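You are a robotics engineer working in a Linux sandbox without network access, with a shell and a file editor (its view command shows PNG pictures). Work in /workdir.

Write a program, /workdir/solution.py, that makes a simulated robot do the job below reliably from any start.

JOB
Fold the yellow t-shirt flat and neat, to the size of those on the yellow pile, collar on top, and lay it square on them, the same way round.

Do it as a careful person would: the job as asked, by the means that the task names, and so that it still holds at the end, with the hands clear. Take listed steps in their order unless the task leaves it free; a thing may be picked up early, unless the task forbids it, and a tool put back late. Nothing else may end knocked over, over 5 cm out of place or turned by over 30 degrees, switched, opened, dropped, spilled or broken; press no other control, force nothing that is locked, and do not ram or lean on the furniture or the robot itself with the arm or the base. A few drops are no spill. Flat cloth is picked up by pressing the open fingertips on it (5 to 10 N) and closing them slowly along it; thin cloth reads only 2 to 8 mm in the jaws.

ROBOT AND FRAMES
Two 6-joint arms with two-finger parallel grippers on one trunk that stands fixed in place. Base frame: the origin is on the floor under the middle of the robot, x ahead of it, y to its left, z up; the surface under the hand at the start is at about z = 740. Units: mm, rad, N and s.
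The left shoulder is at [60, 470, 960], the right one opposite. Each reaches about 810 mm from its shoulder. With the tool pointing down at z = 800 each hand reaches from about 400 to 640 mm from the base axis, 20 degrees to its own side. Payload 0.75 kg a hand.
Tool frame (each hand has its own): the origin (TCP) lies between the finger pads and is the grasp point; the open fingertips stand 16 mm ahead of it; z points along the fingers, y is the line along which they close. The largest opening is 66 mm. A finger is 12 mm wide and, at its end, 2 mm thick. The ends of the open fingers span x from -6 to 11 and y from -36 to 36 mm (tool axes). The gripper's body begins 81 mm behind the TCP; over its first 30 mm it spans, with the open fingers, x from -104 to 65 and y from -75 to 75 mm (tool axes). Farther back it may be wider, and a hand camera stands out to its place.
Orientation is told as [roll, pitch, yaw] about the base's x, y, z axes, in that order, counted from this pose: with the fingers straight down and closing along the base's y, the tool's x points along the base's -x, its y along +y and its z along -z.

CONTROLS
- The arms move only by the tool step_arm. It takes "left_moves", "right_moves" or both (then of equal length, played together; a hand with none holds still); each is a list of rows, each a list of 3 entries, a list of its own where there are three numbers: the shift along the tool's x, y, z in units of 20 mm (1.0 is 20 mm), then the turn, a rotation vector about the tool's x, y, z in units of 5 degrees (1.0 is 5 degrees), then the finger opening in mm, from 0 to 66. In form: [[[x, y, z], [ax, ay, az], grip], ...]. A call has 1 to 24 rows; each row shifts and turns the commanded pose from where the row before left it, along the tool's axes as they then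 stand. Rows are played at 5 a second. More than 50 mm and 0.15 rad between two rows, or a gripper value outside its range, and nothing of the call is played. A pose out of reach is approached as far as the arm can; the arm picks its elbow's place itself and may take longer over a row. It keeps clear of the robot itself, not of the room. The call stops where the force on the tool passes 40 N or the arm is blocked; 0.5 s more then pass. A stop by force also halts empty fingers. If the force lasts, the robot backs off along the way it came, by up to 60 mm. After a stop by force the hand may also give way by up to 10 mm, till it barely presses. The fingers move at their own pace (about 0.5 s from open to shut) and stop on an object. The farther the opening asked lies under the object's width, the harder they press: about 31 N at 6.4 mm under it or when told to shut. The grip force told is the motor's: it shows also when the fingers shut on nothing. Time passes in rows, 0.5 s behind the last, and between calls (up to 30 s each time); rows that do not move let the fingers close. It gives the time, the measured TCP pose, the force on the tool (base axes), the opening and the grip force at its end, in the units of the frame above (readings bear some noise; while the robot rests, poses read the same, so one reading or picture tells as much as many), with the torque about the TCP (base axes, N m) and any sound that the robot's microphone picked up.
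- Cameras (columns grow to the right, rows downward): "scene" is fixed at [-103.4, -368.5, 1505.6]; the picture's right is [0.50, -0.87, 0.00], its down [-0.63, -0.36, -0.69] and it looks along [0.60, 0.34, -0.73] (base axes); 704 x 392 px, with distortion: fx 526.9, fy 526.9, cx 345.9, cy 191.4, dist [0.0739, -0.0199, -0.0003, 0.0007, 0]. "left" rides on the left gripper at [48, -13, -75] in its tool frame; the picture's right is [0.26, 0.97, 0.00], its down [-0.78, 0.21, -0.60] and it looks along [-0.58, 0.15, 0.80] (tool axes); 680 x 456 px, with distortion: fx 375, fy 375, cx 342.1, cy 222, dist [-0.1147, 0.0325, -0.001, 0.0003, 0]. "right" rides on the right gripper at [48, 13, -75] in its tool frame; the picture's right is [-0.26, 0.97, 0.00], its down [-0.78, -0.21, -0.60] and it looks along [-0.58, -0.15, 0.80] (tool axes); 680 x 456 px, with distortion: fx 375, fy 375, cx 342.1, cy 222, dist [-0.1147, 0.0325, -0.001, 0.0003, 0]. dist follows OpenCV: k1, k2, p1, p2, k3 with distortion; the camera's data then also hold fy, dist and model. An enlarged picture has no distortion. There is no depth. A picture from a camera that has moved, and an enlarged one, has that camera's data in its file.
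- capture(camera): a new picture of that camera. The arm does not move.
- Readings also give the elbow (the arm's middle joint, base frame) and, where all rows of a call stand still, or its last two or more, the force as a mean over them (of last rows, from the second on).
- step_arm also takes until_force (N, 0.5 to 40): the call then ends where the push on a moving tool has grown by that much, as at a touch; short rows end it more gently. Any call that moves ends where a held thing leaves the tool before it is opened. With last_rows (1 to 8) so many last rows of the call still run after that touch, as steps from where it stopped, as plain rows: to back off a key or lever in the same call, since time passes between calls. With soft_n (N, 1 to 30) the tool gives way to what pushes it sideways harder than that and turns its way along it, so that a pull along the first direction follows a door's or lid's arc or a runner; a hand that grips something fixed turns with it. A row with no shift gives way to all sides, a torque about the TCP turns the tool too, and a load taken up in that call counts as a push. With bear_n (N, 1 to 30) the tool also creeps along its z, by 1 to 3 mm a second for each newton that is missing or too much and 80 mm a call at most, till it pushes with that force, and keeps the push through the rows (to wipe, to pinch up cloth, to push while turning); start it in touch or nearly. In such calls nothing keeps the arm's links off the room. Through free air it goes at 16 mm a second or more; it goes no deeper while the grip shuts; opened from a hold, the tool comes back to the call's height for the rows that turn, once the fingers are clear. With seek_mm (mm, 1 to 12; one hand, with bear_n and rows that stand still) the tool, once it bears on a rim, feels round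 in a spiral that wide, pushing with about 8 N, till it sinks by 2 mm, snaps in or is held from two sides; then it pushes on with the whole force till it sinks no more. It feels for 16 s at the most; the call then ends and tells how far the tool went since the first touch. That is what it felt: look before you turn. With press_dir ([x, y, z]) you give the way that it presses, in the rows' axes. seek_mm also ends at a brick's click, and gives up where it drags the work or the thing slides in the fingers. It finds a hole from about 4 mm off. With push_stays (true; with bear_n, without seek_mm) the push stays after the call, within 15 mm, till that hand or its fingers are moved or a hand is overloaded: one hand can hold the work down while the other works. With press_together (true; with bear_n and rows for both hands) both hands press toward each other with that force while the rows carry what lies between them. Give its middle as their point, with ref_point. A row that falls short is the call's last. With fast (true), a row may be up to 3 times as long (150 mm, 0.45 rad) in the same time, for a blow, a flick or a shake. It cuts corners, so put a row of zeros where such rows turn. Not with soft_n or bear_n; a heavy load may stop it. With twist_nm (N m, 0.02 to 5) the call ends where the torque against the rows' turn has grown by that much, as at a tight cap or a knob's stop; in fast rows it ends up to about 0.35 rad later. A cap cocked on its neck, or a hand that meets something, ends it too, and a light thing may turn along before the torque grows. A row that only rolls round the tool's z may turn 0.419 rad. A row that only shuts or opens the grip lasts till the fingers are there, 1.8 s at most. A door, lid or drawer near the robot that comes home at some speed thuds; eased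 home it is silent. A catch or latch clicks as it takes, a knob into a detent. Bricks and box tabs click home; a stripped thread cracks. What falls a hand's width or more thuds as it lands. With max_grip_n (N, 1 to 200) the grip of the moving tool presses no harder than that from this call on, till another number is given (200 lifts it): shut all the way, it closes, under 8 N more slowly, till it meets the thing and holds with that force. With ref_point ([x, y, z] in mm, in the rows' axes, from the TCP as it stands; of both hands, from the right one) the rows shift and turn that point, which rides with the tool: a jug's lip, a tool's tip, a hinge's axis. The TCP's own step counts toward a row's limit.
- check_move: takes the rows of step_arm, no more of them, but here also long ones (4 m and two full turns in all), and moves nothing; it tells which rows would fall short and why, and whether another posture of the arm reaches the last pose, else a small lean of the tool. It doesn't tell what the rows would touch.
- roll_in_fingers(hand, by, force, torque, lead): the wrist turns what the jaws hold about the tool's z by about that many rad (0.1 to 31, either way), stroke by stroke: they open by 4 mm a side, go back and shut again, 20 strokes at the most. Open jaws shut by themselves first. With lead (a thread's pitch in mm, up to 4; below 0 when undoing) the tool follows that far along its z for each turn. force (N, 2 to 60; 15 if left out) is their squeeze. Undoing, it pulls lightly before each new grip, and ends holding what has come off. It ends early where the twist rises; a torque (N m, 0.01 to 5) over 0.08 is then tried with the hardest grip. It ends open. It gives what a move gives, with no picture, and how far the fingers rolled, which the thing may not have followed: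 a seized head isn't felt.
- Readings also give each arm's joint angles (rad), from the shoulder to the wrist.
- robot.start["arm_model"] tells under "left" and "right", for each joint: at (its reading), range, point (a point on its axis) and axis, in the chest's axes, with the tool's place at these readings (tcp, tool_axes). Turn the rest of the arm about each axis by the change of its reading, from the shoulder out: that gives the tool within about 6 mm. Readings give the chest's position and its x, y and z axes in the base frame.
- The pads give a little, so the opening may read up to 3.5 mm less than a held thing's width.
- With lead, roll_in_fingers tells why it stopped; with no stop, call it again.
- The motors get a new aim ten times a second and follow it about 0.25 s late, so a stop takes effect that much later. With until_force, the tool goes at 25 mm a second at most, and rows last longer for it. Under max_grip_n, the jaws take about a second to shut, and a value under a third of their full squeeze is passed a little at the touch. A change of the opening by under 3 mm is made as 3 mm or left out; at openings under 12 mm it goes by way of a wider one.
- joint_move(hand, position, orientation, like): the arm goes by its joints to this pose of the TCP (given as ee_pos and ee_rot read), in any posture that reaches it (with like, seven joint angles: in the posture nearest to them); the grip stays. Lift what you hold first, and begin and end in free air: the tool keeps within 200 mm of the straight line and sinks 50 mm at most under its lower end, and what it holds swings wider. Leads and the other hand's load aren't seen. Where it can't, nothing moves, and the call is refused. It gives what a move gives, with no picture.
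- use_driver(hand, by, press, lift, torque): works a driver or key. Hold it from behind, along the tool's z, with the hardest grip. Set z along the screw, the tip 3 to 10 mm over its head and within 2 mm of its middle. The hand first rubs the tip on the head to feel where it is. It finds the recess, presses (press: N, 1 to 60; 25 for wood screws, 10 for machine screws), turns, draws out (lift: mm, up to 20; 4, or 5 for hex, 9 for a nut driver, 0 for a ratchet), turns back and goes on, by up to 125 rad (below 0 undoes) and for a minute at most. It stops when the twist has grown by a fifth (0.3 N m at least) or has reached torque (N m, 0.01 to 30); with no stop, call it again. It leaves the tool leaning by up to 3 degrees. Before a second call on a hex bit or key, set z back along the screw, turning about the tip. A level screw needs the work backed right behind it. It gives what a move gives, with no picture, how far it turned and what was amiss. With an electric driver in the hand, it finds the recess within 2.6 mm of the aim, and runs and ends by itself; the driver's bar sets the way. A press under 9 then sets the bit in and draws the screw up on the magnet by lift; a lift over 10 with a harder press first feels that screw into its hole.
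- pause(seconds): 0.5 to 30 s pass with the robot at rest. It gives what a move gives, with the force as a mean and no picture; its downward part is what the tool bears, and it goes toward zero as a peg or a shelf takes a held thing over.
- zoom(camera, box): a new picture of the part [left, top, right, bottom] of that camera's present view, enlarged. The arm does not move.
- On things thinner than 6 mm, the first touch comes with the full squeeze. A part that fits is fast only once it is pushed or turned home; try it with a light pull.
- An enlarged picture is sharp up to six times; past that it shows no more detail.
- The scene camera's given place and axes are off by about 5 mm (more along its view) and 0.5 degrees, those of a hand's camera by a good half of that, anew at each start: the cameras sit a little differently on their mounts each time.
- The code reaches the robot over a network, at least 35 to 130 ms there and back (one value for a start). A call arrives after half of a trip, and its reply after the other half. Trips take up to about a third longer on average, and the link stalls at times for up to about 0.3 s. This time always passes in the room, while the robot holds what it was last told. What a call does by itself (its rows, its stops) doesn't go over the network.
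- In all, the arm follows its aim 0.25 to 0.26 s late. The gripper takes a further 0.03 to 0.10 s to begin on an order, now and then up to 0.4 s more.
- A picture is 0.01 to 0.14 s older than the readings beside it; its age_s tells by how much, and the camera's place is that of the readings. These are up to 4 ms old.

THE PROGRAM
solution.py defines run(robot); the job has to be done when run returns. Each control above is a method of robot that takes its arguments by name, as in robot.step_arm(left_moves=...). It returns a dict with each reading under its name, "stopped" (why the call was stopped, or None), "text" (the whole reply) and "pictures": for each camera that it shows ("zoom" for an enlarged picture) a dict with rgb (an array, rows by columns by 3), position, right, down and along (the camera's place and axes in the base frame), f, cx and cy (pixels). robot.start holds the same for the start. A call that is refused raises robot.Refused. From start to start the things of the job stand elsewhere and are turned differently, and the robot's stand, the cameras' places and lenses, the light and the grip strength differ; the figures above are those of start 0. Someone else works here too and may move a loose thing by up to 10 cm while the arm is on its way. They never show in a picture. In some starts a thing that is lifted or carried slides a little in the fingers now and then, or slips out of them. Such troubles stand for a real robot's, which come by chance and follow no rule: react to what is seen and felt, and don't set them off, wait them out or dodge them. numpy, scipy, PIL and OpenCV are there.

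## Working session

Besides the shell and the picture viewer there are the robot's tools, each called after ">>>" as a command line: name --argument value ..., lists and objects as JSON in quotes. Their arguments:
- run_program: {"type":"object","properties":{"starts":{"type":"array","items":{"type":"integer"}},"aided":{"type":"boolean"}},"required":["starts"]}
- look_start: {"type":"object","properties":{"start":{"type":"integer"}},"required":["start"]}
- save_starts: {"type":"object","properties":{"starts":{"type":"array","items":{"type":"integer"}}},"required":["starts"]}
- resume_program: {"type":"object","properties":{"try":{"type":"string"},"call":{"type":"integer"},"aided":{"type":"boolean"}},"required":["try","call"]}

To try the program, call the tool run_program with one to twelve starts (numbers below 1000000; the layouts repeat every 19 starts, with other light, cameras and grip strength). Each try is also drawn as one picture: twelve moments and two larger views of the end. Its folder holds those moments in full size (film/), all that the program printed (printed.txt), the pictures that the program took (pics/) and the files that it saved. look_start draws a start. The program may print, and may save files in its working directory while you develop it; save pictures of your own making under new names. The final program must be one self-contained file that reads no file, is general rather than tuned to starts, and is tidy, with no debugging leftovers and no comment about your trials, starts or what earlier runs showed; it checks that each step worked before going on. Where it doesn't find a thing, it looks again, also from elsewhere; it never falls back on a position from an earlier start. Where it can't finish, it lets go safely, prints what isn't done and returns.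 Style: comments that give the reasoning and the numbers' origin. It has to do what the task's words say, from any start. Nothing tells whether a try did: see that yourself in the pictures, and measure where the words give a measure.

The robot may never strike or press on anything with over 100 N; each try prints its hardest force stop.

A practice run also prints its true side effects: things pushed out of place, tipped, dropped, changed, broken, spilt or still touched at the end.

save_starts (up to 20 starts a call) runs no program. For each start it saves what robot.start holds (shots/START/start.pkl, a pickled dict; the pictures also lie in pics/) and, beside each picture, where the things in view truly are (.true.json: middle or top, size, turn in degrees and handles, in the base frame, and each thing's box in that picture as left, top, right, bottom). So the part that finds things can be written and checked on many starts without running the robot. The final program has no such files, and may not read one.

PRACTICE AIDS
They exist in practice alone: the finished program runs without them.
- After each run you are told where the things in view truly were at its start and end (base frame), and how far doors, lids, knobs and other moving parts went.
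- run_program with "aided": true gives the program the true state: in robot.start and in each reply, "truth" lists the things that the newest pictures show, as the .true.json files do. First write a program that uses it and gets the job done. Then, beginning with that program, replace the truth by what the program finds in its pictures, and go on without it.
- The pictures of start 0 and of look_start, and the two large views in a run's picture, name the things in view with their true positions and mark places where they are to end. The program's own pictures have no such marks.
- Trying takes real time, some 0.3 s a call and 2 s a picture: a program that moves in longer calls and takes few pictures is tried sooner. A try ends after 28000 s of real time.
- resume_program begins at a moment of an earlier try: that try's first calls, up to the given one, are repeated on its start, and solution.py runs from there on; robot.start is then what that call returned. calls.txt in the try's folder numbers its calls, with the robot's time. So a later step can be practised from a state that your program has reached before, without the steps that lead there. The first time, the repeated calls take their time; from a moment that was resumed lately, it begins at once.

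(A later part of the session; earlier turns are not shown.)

View /workdir/pics/a.jpg

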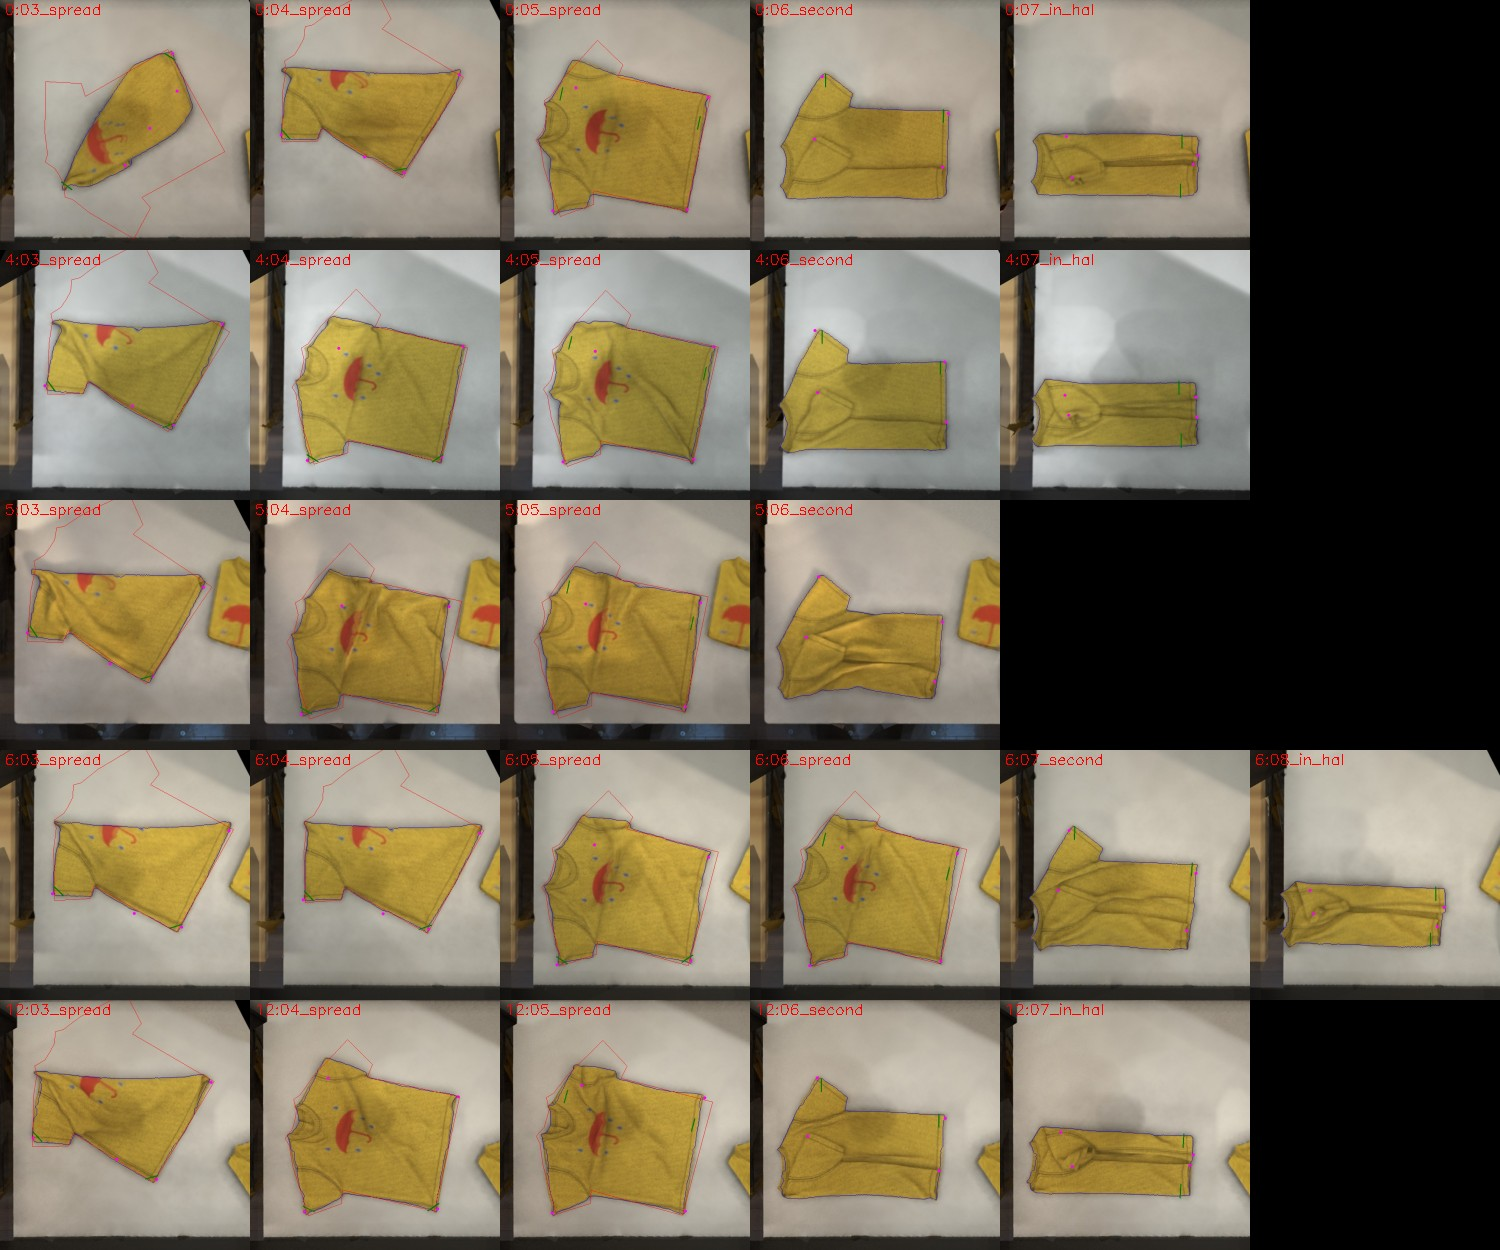

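```bash
cd /workdir && ls && wc -l src/*.py dev/*.py && cat src/a_motion.py
```

```text
dev
mk.sh
old
pics
runs
shots
solution.py
src
start0
   449 src/a_motion.py
   180 src/b_camera.py
    82 src/c_top.py
    96 src/d_shirt.py
   146 src/e_work.py
   403 src/f_job.py
    13 dev/cache.py
    85 dev/cal1.py
    38 dev/common.py
    18 dev/crops.py
   113 dev/dbg.py
    86 dev/e1.py
    41 dev/e2.py
    90 dev/e3.py
    15 dev/evfit.py
    19 dev/f1.py
    23 dev/f2.py
    44 dev/fake.py
    20 dev/g1.py
    17 dev/g2.py
    24 dev/g3.py
    10 dev/g4.py
     9 dev/g5.py
    15 dev/h1.py
    77 dev/lib0.py
    10 dev/off.py
    11 dev/plans.py
    15 dev/runway.py
    12 dev/sheet.py
    17 dev/show.py
     5 dev/st.py
     9 dev/state.py
     5 dev/sub.py
    18 dev/tops.py
    33 dev/vis.py
    14 dev/which.py
  2262 total
import itertools
from dataclasses import dataclass

import cv2
import numpy as np
from scipy import ndimage
from scipy.interpolate import BPoly
from scipy.optimize import least_squares
from scipy.spatial import cKDTree
from scipy.spatial.transform import Rotation

HANDS = ("left", "right")
TABLE_Z = 740.0   # the work surface, from the task
TIP = 16.0        # the fingertips stand this far ahead of the TCP
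OPEN = 66.0
AHEAD, LEFT, UP = np.eye(3)
DOWN = np.diag([-1.0, 1.0, -1.0])   # tool axes at roll = pitch = yaw = 0


class GiveUp(Exception):
    """The job cannot be finished; the message says what is not done."""


class Interrupted(Exception):
    """A step failed in a way that a new look may mend."""


class Unreachable(Interrupted):
    """No safe way was found for a move; nothing of it has been played."""


class Untidy(Exception):
    """The shirt is not as the last step should have left it: it must be folded anew."""


def require(condition, complaint):
    if not condition:
        raise Untidy(complaint)


# ---------------------------------------------------------------- geometry

def length(v):
    return np.linalg.norm(v, axis=-1)


def unit(v):
    v = np.asarray(v, float)
    return v / np.maximum(length(v), 1e-9)[..., None]


def heading(v):
    return np.arctan2(v[..., 1], v[..., 0])


def direction(angle):
    return np.stack([np.cos(angle), np.sin(angle)], -1)


def across(v):
    """The plane vector v, turned a quarter to the left."""
    return np.stack([-v[..., 1], v[..., 0]], -1)


def wrap(angle, period=2 * np.pi):
    return (angle + period / 2) % period - period / 2


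def above(xy, height):
    return np.array([xy[0], xy[1], TABLE_Z + height])


def turn(rotvecs):
    rotvecs = np.asarray(rotvecs, float)
    return Rotation.from_rotvec(rotvecs.reshape(-1, 3)).as_matrix().reshape(rotvecs.shape + (3,))


def about(axis, angles):
    return turn(np.multiply.outer(angles, axis))


def rotvec(matrix):
    return Rotation.from_matrix(matrix).as_rotvec()


def tool_axes(yaw, lean=0.0, tilt=0.0):
    """Fingers down, then swung toward the yaw (lean) and to its left (tilt).

    Leaning keeps the closing line level; tilting does not.
    """
    swing = np.multiply.outer(tilt, AHEAD) - np.multiply.outer(lean, LEFT)
    return about(UP, yaw) @ turn(swing) @ DOWN


def between(first, second, share):
    return (first[0] + share * (second[0] - first[0]),
            first[1] @ turn(share * rotvec(first[1].T @ second[1])))


def dotted(line, spacing=8.0):
    """Evenly spaced points along a line of corners."""
    return np.concatenate([np.linspace(a, b, int(length(np.subtract(b, a)) / spacing) + 1, endpoint=False)
                           for a, b in zip(line, line[1:])])


@dataclass
class Frame:
    """Plane axes of a garment: toward its collar and to the left of that."""

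    origin: np.ndarray
    up: np.ndarray
    size: np.ndarray = None   # length and width, where it is a rectangle round the origin

    @property
    def axes(self):
        return np.array([self.up, across(self.up)])

    def place(self, point, side=1):
        return self.origin + self.way(point, side)

    def way(self, vector, side=1):
        return np.multiply(vector, (1, side)) @ self.axes

    def local(self, points):
        return (points - self.origin) @ self.axes.T

    def corners(self):
        return self.place(self.size / 2 * [(1, 1), (1, -1), (-1, -1), (-1, 1)])

    def outside(self, points):
        """How far points lie beyond the rectangle's edges; below zero within."""
        return (np.abs(self.local(points)) - self.size / 2).max(axis=-1)


# -------------------------------------------------------------------- arms

class Arm:
    """One arm. A pose is (point between the fingertips, tool axes).

    The six angles are base yaw, upper arm's pitch from the vertical, elbow
    bend, forearm roll, wrist bend and tool roll. The true angles are the
    motors' angles plus `offset`, which the calibration finds. The methods
    take whole arrays of poses as well.
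    """

    # The joint ranges of arm_model in these angles, less a margin for sag.
    # Elbow and wrist stay bent, so they never pass through a singularity.
    LOW = np.array([-2.0, -1.0, 0.38, -2.9, 0.25, -2.95])
    HIGH = np.array([2.0, 1.38, 2.7, 2.9, 2.14, 2.95])

    # Balls that cover the hand, as (x, y, z from the fingertips, radius):
    # fingers, both ends of their rail, motor, camera, palm and wrist.
    HAND_BALLS = np.array([(0, 0, -45, 28), (0, 50, -112, 36), (0, -50, -112, 36), (-80, 0, -115, 40),
                           (48, 0, -95, 22), (0, 0, -165, 38), (0, 0, -216, 38)], float)
    FOREARM_BALLS = np.array([0.17, 0.35, 0.55, 0.77, 1.0])   # from wrist to elbow
    RADII = np.r_[HAND_BALLS[:, 3], np.full(len(FOREARM_BALLS), 33)]

    def __init__(self, name, start):
        model = start["arm_model"][name]
        points = np.array(model["point"] + [model["tcp"]]) + start["chest position"]
        shoulder, elbow, wrist, tcp = points[[1, 3, 5, 7]]
        self.name = name
        self.side = np.sign(shoulder[1])
        self.shoulder = shoulder
        self.upper = length(elbow - shoulder)
        self.fore = length(wrist - elbow)
        self.hand = length(tcp - wrist) + TIP
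        self.offset = np.zeros(6)
        self.mount = np.zeros(6)   # the camera's turn and shift on the tool
        self.grip = OPEN
        self.read(start)
        self.sent = self.motors    # the pose that the next row starts from
        # High up before its own shoulder, the hand is out of the other's way.
        self.rest = (above((370, 400 * self.side), 420), tool_axes(-0.2 * self.side, 0.3))

    def read(self, reply):
        axes = Rotation.from_euler("xyz", reply[self.name + "_ee_rot"]).as_matrix() @ DOWN
        self.motors = (np.array(reply[self.name + "_ee_pos"]) + TIP * axes[:, 2], axes)
        self.force = np.array(reply[self.name + "_force"])
        self.width = reply[self.name + "_gripper_width"]

    def angles(self, pose):
        tip, axes = pose
        wrist = tip - self.hand * axes[..., 2] - self.shoulder
        a, b, c = self.upper, self.fore, length(wrist)
        bend = np.pi - np.arccos(np.clip((a * a + b * b - c * c) / (2 * a * b), -1, 1))
        pitch = np.arccos(wrist[..., 2] / c) - np.arccos(np.clip((a * a + c * c - b * b) / (2 * a * c), -1, 1))
        forearm = about(UP, heading(wrist)) @ about(LEFT, pitch + bend - np.pi / 2)
        m = forearm.swapaxes(-1, -2) @ (axes[..., ::-1] * [1, 1, -1])
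        return np.stack([heading(wrist), pitch, bend, np.arctan2(m[..., 1, 0], -m[..., 2, 0]),
                         np.arccos(np.clip(m[..., 0, 0], -1, 1)), np.arctan2(m[..., 0, 1], m[..., 0, 2])], -1)

    def elbow(self, q):
        return self.shoulder + self.upper * (about(UP, q[..., 0]) @ about(LEFT, q[..., 1]))[..., 2]

    def pose(self, q):
        forearm = about(UP, q[..., 0]) @ about(LEFT, q[..., 1] + q[..., 2] - np.pi / 2)
        m = forearm @ about(AHEAD, q[..., 3]) @ about(LEFT, q[..., 4]) @ about(AHEAD, q[..., 5])
        return self.elbow(q) + self.fore * forearm[..., 0] + self.hand * m[..., 0], m[..., ::-1] * [-1, 1, 1]

    def to_true(self, pose):
        return self.pose(self.angles(pose) + self.offset)

    def to_motors(self, pose):
        """The pose to command; one that would lock the elbow straight is drawn in."""
        tip, axes = pose
        wrist = tip - self.hand * axes[:, 2] - self.shoulder
        excess = max(length(wrist) - (self.upper + self.fore) * np.cos(0.3 / 2), 0)
        return self.pose(self.angles((tip - excess * unit(wrist), axes)) - self.offset)

    def allows(self, q, margin=0.0):
        q = q - self.offset
        return np.all((q > self.LOW + margin) & (q < self.HIGH - margin), axis=-1)

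    def reaches(self, pose):
        return self.allows(self.angles(pose))

    def balls(self, q):
        tip, axes = self.pose(q)
        hand = tip[..., None, :] + self.HAND_BALLS[:, :3] @ axes.swapaxes(-1, -2)
        wrist = hand[..., -1:, :]
        forearm = wrist + self.FOREARM_BALLS[:, None] * (self.elbow(q)[..., None, :] - wrist)
        return np.concatenate([hand, forearm], -2)

    @property
    def aim(self):
        return self.to_true(self.sent)

    @property
    def actual(self):
        return self.to_true(self.motors)

    @property
    def holds(self):
        # Empty jaws shut to 0; the thinnest cloth reads about 2 mm.
        return self.grip == 0 and self.width > 0.6


def gap(balls, others):
    """The least distance between the surfaces of two arms."""
    centres = length(balls[..., :, None, :] - others[..., None, :, :])
    return (centres - Arm.RADII[:, None] - Arm.RADII).min(axis=(-1, -2))


@dataclass
class Room:
    """The table's edges and the pile. Until they are seen, only high moves are made."""

    near: float = 200.0
    left: float = 180.0
    right: float = -580.0
    pile: Frame = None
    pile_height: float = 0.0

    def ground(self, xy, margin):
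        """The pile's height where it lies within the margin, sloping off to the table's."""
        return np.clip(self.pile_height + margin - self.pile.outside(xy), 0, self.pile_height) if self.pile else 0

    def clearance(self, balls):
        x, y, z = np.moveaxis(balls, -1, 0)
        height = z - TABLE_Z
        table = height - self.ground(balls[..., :2], Arm.RADII / 2)
        table[..., 0] = np.inf   # the fingers may touch it
        # A bench 140 mm higher begins just beyond the left edge, a wall beyond
        # the right one; the robot's own base plate ends at x = 170, 100 mm up.
        bench = np.hypot(np.maximum(self.left + 15 - y, 0), np.maximum(height - 145, 0))
        plate = np.hypot(np.maximum(x - 170, 0), np.maximum(height - 100, 0))
        return (np.minimum.reduce([table, bench, plate, y - self.right]) - Arm.RADII).min(axis=-1)


@dataclass
class Station:
    """A place on the way of held cloth."""

    tips: list               # (x, y, height over the table) for each holding hand
    twist: float = 0.0       # the cloth's turn about the vertical since the pinch
    lean: tuple = (0, 0)     # where the fingers should swing from the vertical, rad
    care: float = 0.1        # how much that lean matters
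    step: float = 45.0       # mm a row on the way here


class Motion:
    """Plans moves clear of the room and of the other arm, and plays them."""

    MARGIN = 10.0   # mm; an arm comes to rest up to a centimetre off its command
    SWINGS = np.radians([(lean, tilt) for lean in range(-90, 91, 10) for tilt in range(-90, 91, 10)
                         if np.hypot(lean, tilt) < 95])

    def __init__(self, robot):
        self.robot = robot
        self.room = Room()
        self.arms = [Arm(name, robot.start) for name in HANDS]

    def other(self, arm):
        return self.arms[arm is self.arms[0]]

    def play(self, rows, fast=False):
        """Play rows of {arm: (true pose, opening)}; an arm left out holds still."""
        moves = {arm: [] for arm in self.arms}
        for row in rows:
            goals = {arm: arm.to_motors(row[arm][0]) if arm in row else arm.sent for arm in self.arms}
            steps = {arm: (tip - arm.sent[0] - TIP * (axes - arm.sent[1])[:, 2], rotvec(arm.sent[1].T @ axes))
                     for arm, (tip, axes) in goals.items()}
            # A row may take 50 mm and 0.15 rad, a fast one three times that.
            size = max(max(length(shift) / 49.5, length(twist) / 0.148) for shift, twist in steps.values())
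            count = max(1, int(np.ceil(size / (3 if fast else 1))))
            for arm, (shift, twist) in steps.items():
                arm.grip = float(row[arm][1]) if arm in row else arm.grip
                for i in range(count):
                    axes = arm.sent[1] @ turn(twist * i / count)
                    moves[arm].append([(axes.T @ shift / count / 20).tolist(),
                                       (np.degrees(twist) / count / 5).tolist(), arm.grip])
                arm.sent = goals[arm]
        for i in range(0, len(moves[self.arms[0]]), 24):
            self.call({arm.name + "_moves": moves[arm][i:i + 24] for arm in self.arms}, fast)

    def call(self, moves, fast):
        try:
            reply = self.robot.step_arm(fast=fast, **moves)
            trouble = reply["stopped"] or ("out of reach" in reply["text"] and "a pose was out of reach")
        except self.robot.Refused as refusal:
            reply, trouble = self.robot.pause(seconds=0.5), str(refusal)
        for arm in self.arms:
            arm.read(reply)
            if trouble:   # the remaining rows were not played: go on from where the arms are
                arm.sent = arm.motors
        if trouble:
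            raise Interrupted(trouble)

    @staticmethod
    def line(starts, goals, grip, step=45.0, fast=False):
        """Rows along straight lines between poses, about `step` mm each."""
        count = max(max(length(goals[arm][0] - starts[arm][0]) / step,
                        length(rotvec(starts[arm][1].T @ goals[arm][1])) / (0.3 if fast else 0.13))
                    for arm in goals)
        shares = np.linspace(0, 1, max(1, int(np.ceil(count - 0.05))) + 1)[1:]
        return [{arm: (between(starts[arm], goals[arm], share), grip) for arm in goals} for share in shares]

    def swing(self, goals, grips=None):
        """Move empty hands through free air, by way of their rest if need be."""
        now = {arm: arm.angles(arm.aim) for arm in self.arms}
        end = {**now, **{arm: arm.angles(pose) for arm, pose in goals.items()}}
        rest = {arm: arm.angles(arm.rest) for arm in self.arms}
        routes = [[now, end]]
        routes += [[now, {**now, arm: end[arm]}, end] for arm in self.arms]
        routes += [[now, {**now, arm: rest[arm]}, {**end, arm: rest[arm]}, end] for arm in self.arms]
        routes += [[now, rest, end]]
        for route in routes:
            legs = [self.joint_path(a, b) for a, b in zip(route, route[1:])]
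            paths = {arm: np.concatenate([[now[arm]]] + [leg[arm] for leg in legs]) for arm in self.arms}
            left, right = (arm.balls(paths[arm]) for arm in self.arms)
            room = np.minimum.reduce([gap(left, right), self.room.clearance(left), self.room.clearance(right)])
            # Fast rows cut corners, so they get twice the margin where their ends allow it.
            if room.min() >= min(2 * self.MARGIN, room[0] - 2, room[-1] - 2):
                rows = [{arm: (arm.pose(paths[arm][i]), (grips or {}).get(arm, arm.grip)) for arm in self.arms}
                        for i in range(1, len(room))]
                return self.play(rows + [{}], fast=True)
        raise Unreachable("no free way for the hands")

    @staticmethod
    def joint_path(first, last):
        """Joint angles row by row, with the fingertips kept from dipping."""
        pace = np.array([0.14, 0.14, 0.18, 0.3, 0.25, 0.35])   # rad a row; slower where heavy
        count = max(2, int(np.ceil(max(np.max(np.abs(last[arm] - first[arm]) / pace) for arm in first))))
        paths = {}
        for arm in first:
            q = np.linspace(first[arm], last[arm], count + 1)
            tips, axes = arm.pose(q)
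            tips[:, 2] = np.maximum(tips[:, 2], min(tips[0, 2], tips[-1, 2]))
            raised = arm.angles((tips, axes))
            paths[arm] = np.where(arm.allows(raised)[:, None], raised, q)[1:]
        return paths

    def plan(self, arms, closings, stations):
        """Poses of the holding hands at each station; the first is the pinch.

        The hands are planned one after the other, each keeping clear of what
        is known of the other one, and then once more with both known.
        """
        tips = np.array([station.tips for station in stations], float) + TABLE_Z * UP
        balls = {arm: np.tile(arm.balls(arm.angles(arm.rest)), (len(stations), 1, 1)) for arm in self.arms}
        for i, arm in enumerate(arms):   # to begin with, a hand is a column over its fingers
            balls[arm] = tips[:, i, None] + np.linspace(45, 170, len(Arm.RADII))[:, None] * UP
        twists, leans, cares = (np.array(values, float) for values in
                                zip(*((station.twist, station.lean, station.care) for station in stations)))
        plans, costs = {}, {}
        for i, arm in (list(enumerate(arms)) * 2)[:2 * len(arms) - 1]:
            inward = (tips.mean(1) - tips[:, i])[:, :2]   # hands nearer than 180 mm both lean apart
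            wishes = leans + unit(inward) * np.maximum(90 - length(inward), 0)[:, None] / 110
            costs[arm], plans[arm] = self.plan_hand(arm, tips[:, i], heading(closings[i]) + twists,
                                                    wishes, cares, balls[self.other(arm)])
            balls[arm] = arm.balls(plans[arm])
        return [{arm: arm.pose(plans[arm][i]) for arm in arms} for i in range(len(stations))], sum(costs.values())

    def plan_hand(self, arm, tips, closings, wishes, cares, others):
        """The cheapest joint angles along the stations, by dynamic programming.

        What costs: closing off the wanted line, leaning off the wanted way,
        and joint travel. The yaw follows the cloth, so as not to wring it.
        """
        best = (np.inf, None)
        for off, flip in itertools.product(np.radians([0, 15, -15, 30, -30, 45, -45, 65, -65, 90]), (0, np.pi)):
            if 3 * off ** 2 >= best[0]:
                break
            yaws = closings + np.pi / 2 + flip + off
            axes = about(UP, yaws)[:, None] @ tool_axes(0.0, *self.SWINGS.T)
            q = arm.angles((tips[:, None], axes))
            free = arm.allows(q, 0.03)
            # Both fingers must meet the cloth, and there must be reach left to press.
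            free[0] &= (self.SWINGS[:, 1] == 0) & (np.abs(self.SWINGS[:, 0]) < 0.9)
            free[0] &= arm.reaches((tips[0] - 12 * UP, axes[0])) & arm.reaches((tips[0] + 80 * UP, axes[0]))
            if not free.any(axis=1).all():
                continue
            balls = arm.balls(q[free])
            free[free] = np.minimum(self.room.clearance(balls), gap(balls, others[np.nonzero(free)[0]])) > self.MARGIN
            ahead = direction(yaws)[:, None]
            swings = self.SWINGS[:, :1] * ahead + self.SWINGS[:, 1:] * across(ahead)
            cost = np.where(free, cares[:, None] * length(swings - wishes[:, None]) ** 2, np.inf)
            total, back = cost[0] + 3 * off ** 2, []
            for i in range(1, len(tips)):
                travel = length(q[i][:, None] - q[i - 1])
                span = max(length(tips[i] - tips[i - 1]), 30) / 100
                options = total + np.where(travel < 1.3, 0.2 * travel ** 2 / span, np.inf)
                back.append(options.argmin(axis=1))
                total = options.min(axis=1) + cost[i]
            if total.min() < best[0]:
                choice = [total.argmin()]
                for links in reversed(back):
                    choice.insert(0, links[choice[0]])
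                best = (total.min(), q[np.arange(len(tips)), choice])
        if best[1] is None:
            raise Unreachable(f"the {arm.name} hand cannot follow the cloth's way")
        return best


def subdivide(stations, spacing=70.0):
    """Stations close enough that straight moves between them stay in reach and keep the cloth taut."""
    dense = stations[:1]
    for a, b in zip(stations, stations[1:]):
        first, last = np.array(a.tips, float), np.array(b.tips, float)
        twist = b.twist - a.twist
        count = int(np.ceil(max(length(last - first).max() / max(2 * b.step, spacing), abs(twist) / 0.4)))
        for share in np.arange(1, count) / max(count, 1):
            tips = sum(weight * (ends.mean(0) + (ends - ends.mean(0)) @ about(UP, part * twist).T)
                       for ends, weight, part in ((first, 1 - share, share), (last, share, share - 1)))
            lean = (1 - share) * np.array(a.lean) + share * np.array(b.lean)
            dense.append(Station(tips, a.twist + share * twist, lean, min(a.care, b.care), b.step))
        dense.append(b)
    return dense
```

```bash
cd /workdir && cat src/e_work.py
```

```text
# ------------------------------------------------------------------ skills

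@dataclass
class Grab:
    """Where a hand pinches the cloth, and the line along which it closes."""

    spot: np.ndarray
    closing: np.ndarray
    opening: float = 34.0
    height: float = 0.0   # of the firm ground under the cloth, over the table


class Worker:
    """What the robot can do: look, calibrate itself and move cloth."""

    def __init__(self, robot):
        self.robot = robot
        self.motion = Motion(robot)
        self.room = self.motion.room
        self.arms = self.left, self.right = self.motion.arms
        self.scene = None   # the fixed camera's colour masks at the last look

    def view(self, arm):
        return View(self.robot.capture(camera=arm.name)["pictures"][arm.name], arm)

    def views_from(self, stops):
        """Pictures straight down; each stop maps arms to their camera's (x, y, height)."""
        views = []
        for stop in stops:
            self.motion.swing({arm: camera_pose(arm, above((x, y), height), above((x, y - 15 * arm.side), 0),
                                                np.pi + 0.25 * arm.side)
                               for arm, (x, y, height) in stop.items()}, dict.fromkeys(stop, OPEN))
            views += [self.view(arm) for arm in stop]
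        return views

    def look(self, stops, height=3.0):
        top = TopView(self.views_from(stops), height)
        self.scene = self.scene_colours()
        return top

    def scene_colours(self):
        """The fixed camera's colour masks, without the arms: in bright light they look like the table."""
        view = View(self.robot.capture(camera="scene")["pictures"]["scene"])
        balls = [arm.balls(arm.angles(arm.actual)) for arm in self.arms]
        balls += [np.linspace(arm.shoulder, lower[-1], 5) for arm, lower in zip(self.arms, balls)]
        return view.colours() & view.shows_past(np.concatenate(balls), 70)

    def check_unmoved(self):
        """In the fixed camera, cloth and bare table must not have changed places since the look."""
        (yellow, _, table), (yellow_now, _, table_now) = self.scene, self.scene_colours()
        changed = ndimage.binary_opening((yellow & table_now) | (table & yellow_now), np.ones((3, 3)))
        if changed.sum() > 100 + 0.02 * yellow.sum():
            raise Interrupted("something was moved since the last look")

    def calibrate(self, target, views):
        """Find how far the joints truly stand from their readings."""
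        views = list(views)
        for arm in self.arms:
            for pose in calibration_poses(arm, target):
                self.motion.swing({arm: pose, self.motion.other(arm): self.motion.other(arm).rest})
                views.append(self.view(arm))
        return fit_offsets(self.arms, views)

    def plan(self, options):
        """The grabs, stations and poses of the first option that the arms can do."""
        for grabs, way in options:
            start = [Station([(*grab.spot, grab.height + lift) for grab in grabs], care=care, step=15)
                     for lift, care in ((0, 0.6), (15, 0.1))]
            stations = subdivide(start + way)
            for station in stations[2:]:   # the fingers pass over the pile, never through it
                station.tips = np.array(station.tips, float)
                station.tips[:, 2] = np.maximum(station.tips[:, 2], 1.45 * self.room.ground(station.tips[:, :2], 20))
            arms = self.arms[-len(grabs):]
            try:
                return dict(zip(arms, grabs)), stations, self.motion.plan(arms, [g.closing for g in grabs], stations)[0]
            except Unreachable:
                continue
        raise Unreachable("the cloth is out of reach")

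    def move_cloth(self, options):
        """Pinch, carry along a way and let go at its end.

        An option is (grabs, way): two grabs are for the left and right hand, one for the right.
        """
        grabs, stations, poses = self.plan(options)
        motion, arms = self.motion, list(grabs)
        rows = [row for first, last, station in zip(poses[1:], poses[2:], stations[2:])
                for row in motion.line(first, last, 0, station.step, fast=station.step > 50)]
        try:
            self.pinch(poses[0], {arm: grab.opening for arm, grab in grabs.items()})
            motion.play(motion.line(poses[0], poses[1], 0, 8))
            self.check_hold(arms, "missed")
            self.carry(rows, fast=any(station.step > 50 for station in stations))
            self.check_hold(arms, "lost")
        finally:
            self.let_go(arms)

    def carry(self, rows, fast):
        """If the cloth slips from one of two hands, the other still lays it down."""
        try:
            self.motion.play(rows, fast)
        except Interrupted:
            holding = [arm for arm in rows[0] if arm.holds]
            if not 0 < len(holding) < len(rows[0]):
                raise
            here = np.argmin([length(row[holding[0]][0][0] - holding[0].aim[0]) for row in rows])
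            self.motion.play(rows[here + 1:])

    @staticmethod
    def check_hold(arms, verb):
        for arm in arms:
            if not arm.holds:
                raise Interrupted(f"the {arm.name} hand {verb} the cloth")

    def pinch(self, poses, openings):
        motion = self.motion
        trim = dict.fromkeys(poses, 0)

        def row(height, share=1.0):
            return {arm: ((tip + trim[arm] + height * UP, axes), share * openings[arm])
                    for arm, (tip, axes) in poses.items()}

        motion.swing({arm: row(80)[arm][0] if arm in poses else arm.rest for arm in self.arms}, openings)
        motion.play([row(50), row(25)])
        self.check_unmoved()
        trim = {arm: arm.aim[0] - arm.actual[0] for arm in poses}   # what friction holds back
        friction = {arm: arm.force[2] for arm in poses}
        motion.play([row(12), row(4), row(0)])
        for _ in range(5):   # the task asks for 5 to 10 N
            light = [arm for arm in poses if arm.force[2] - friction[arm] < 5]
            if not light:
                break
            trim.update({arm: trim[arm] - 2.5 * UP for arm in light})
            motion.play([row(0)])
        # Close in six slow steps. A row that stood quite still would wait for the fingers.
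        motion.play([row(-1.0 * (i % 2), 1 - i / 6) for i in range(1, 7)] + [row(1, 0), row(2, 0)])

    def let_go(self, arms):
        """Open a little and draw the fingers out of the cloth along themselves."""
        def row(back, up, opening):
            return {arm: ((arm.aim[0] - back * arm.aim[1][:, 2] + up * UP, arm.aim[1]), opening) for arm in arms}

        self.motion.play([row(0, 2, 22), row(0, 4, 22), row(0, 6, 22), row(12, 10, 22), row(25, 20, 30),
                          row(30, 55, 30), row(35, 80, 30)])
```

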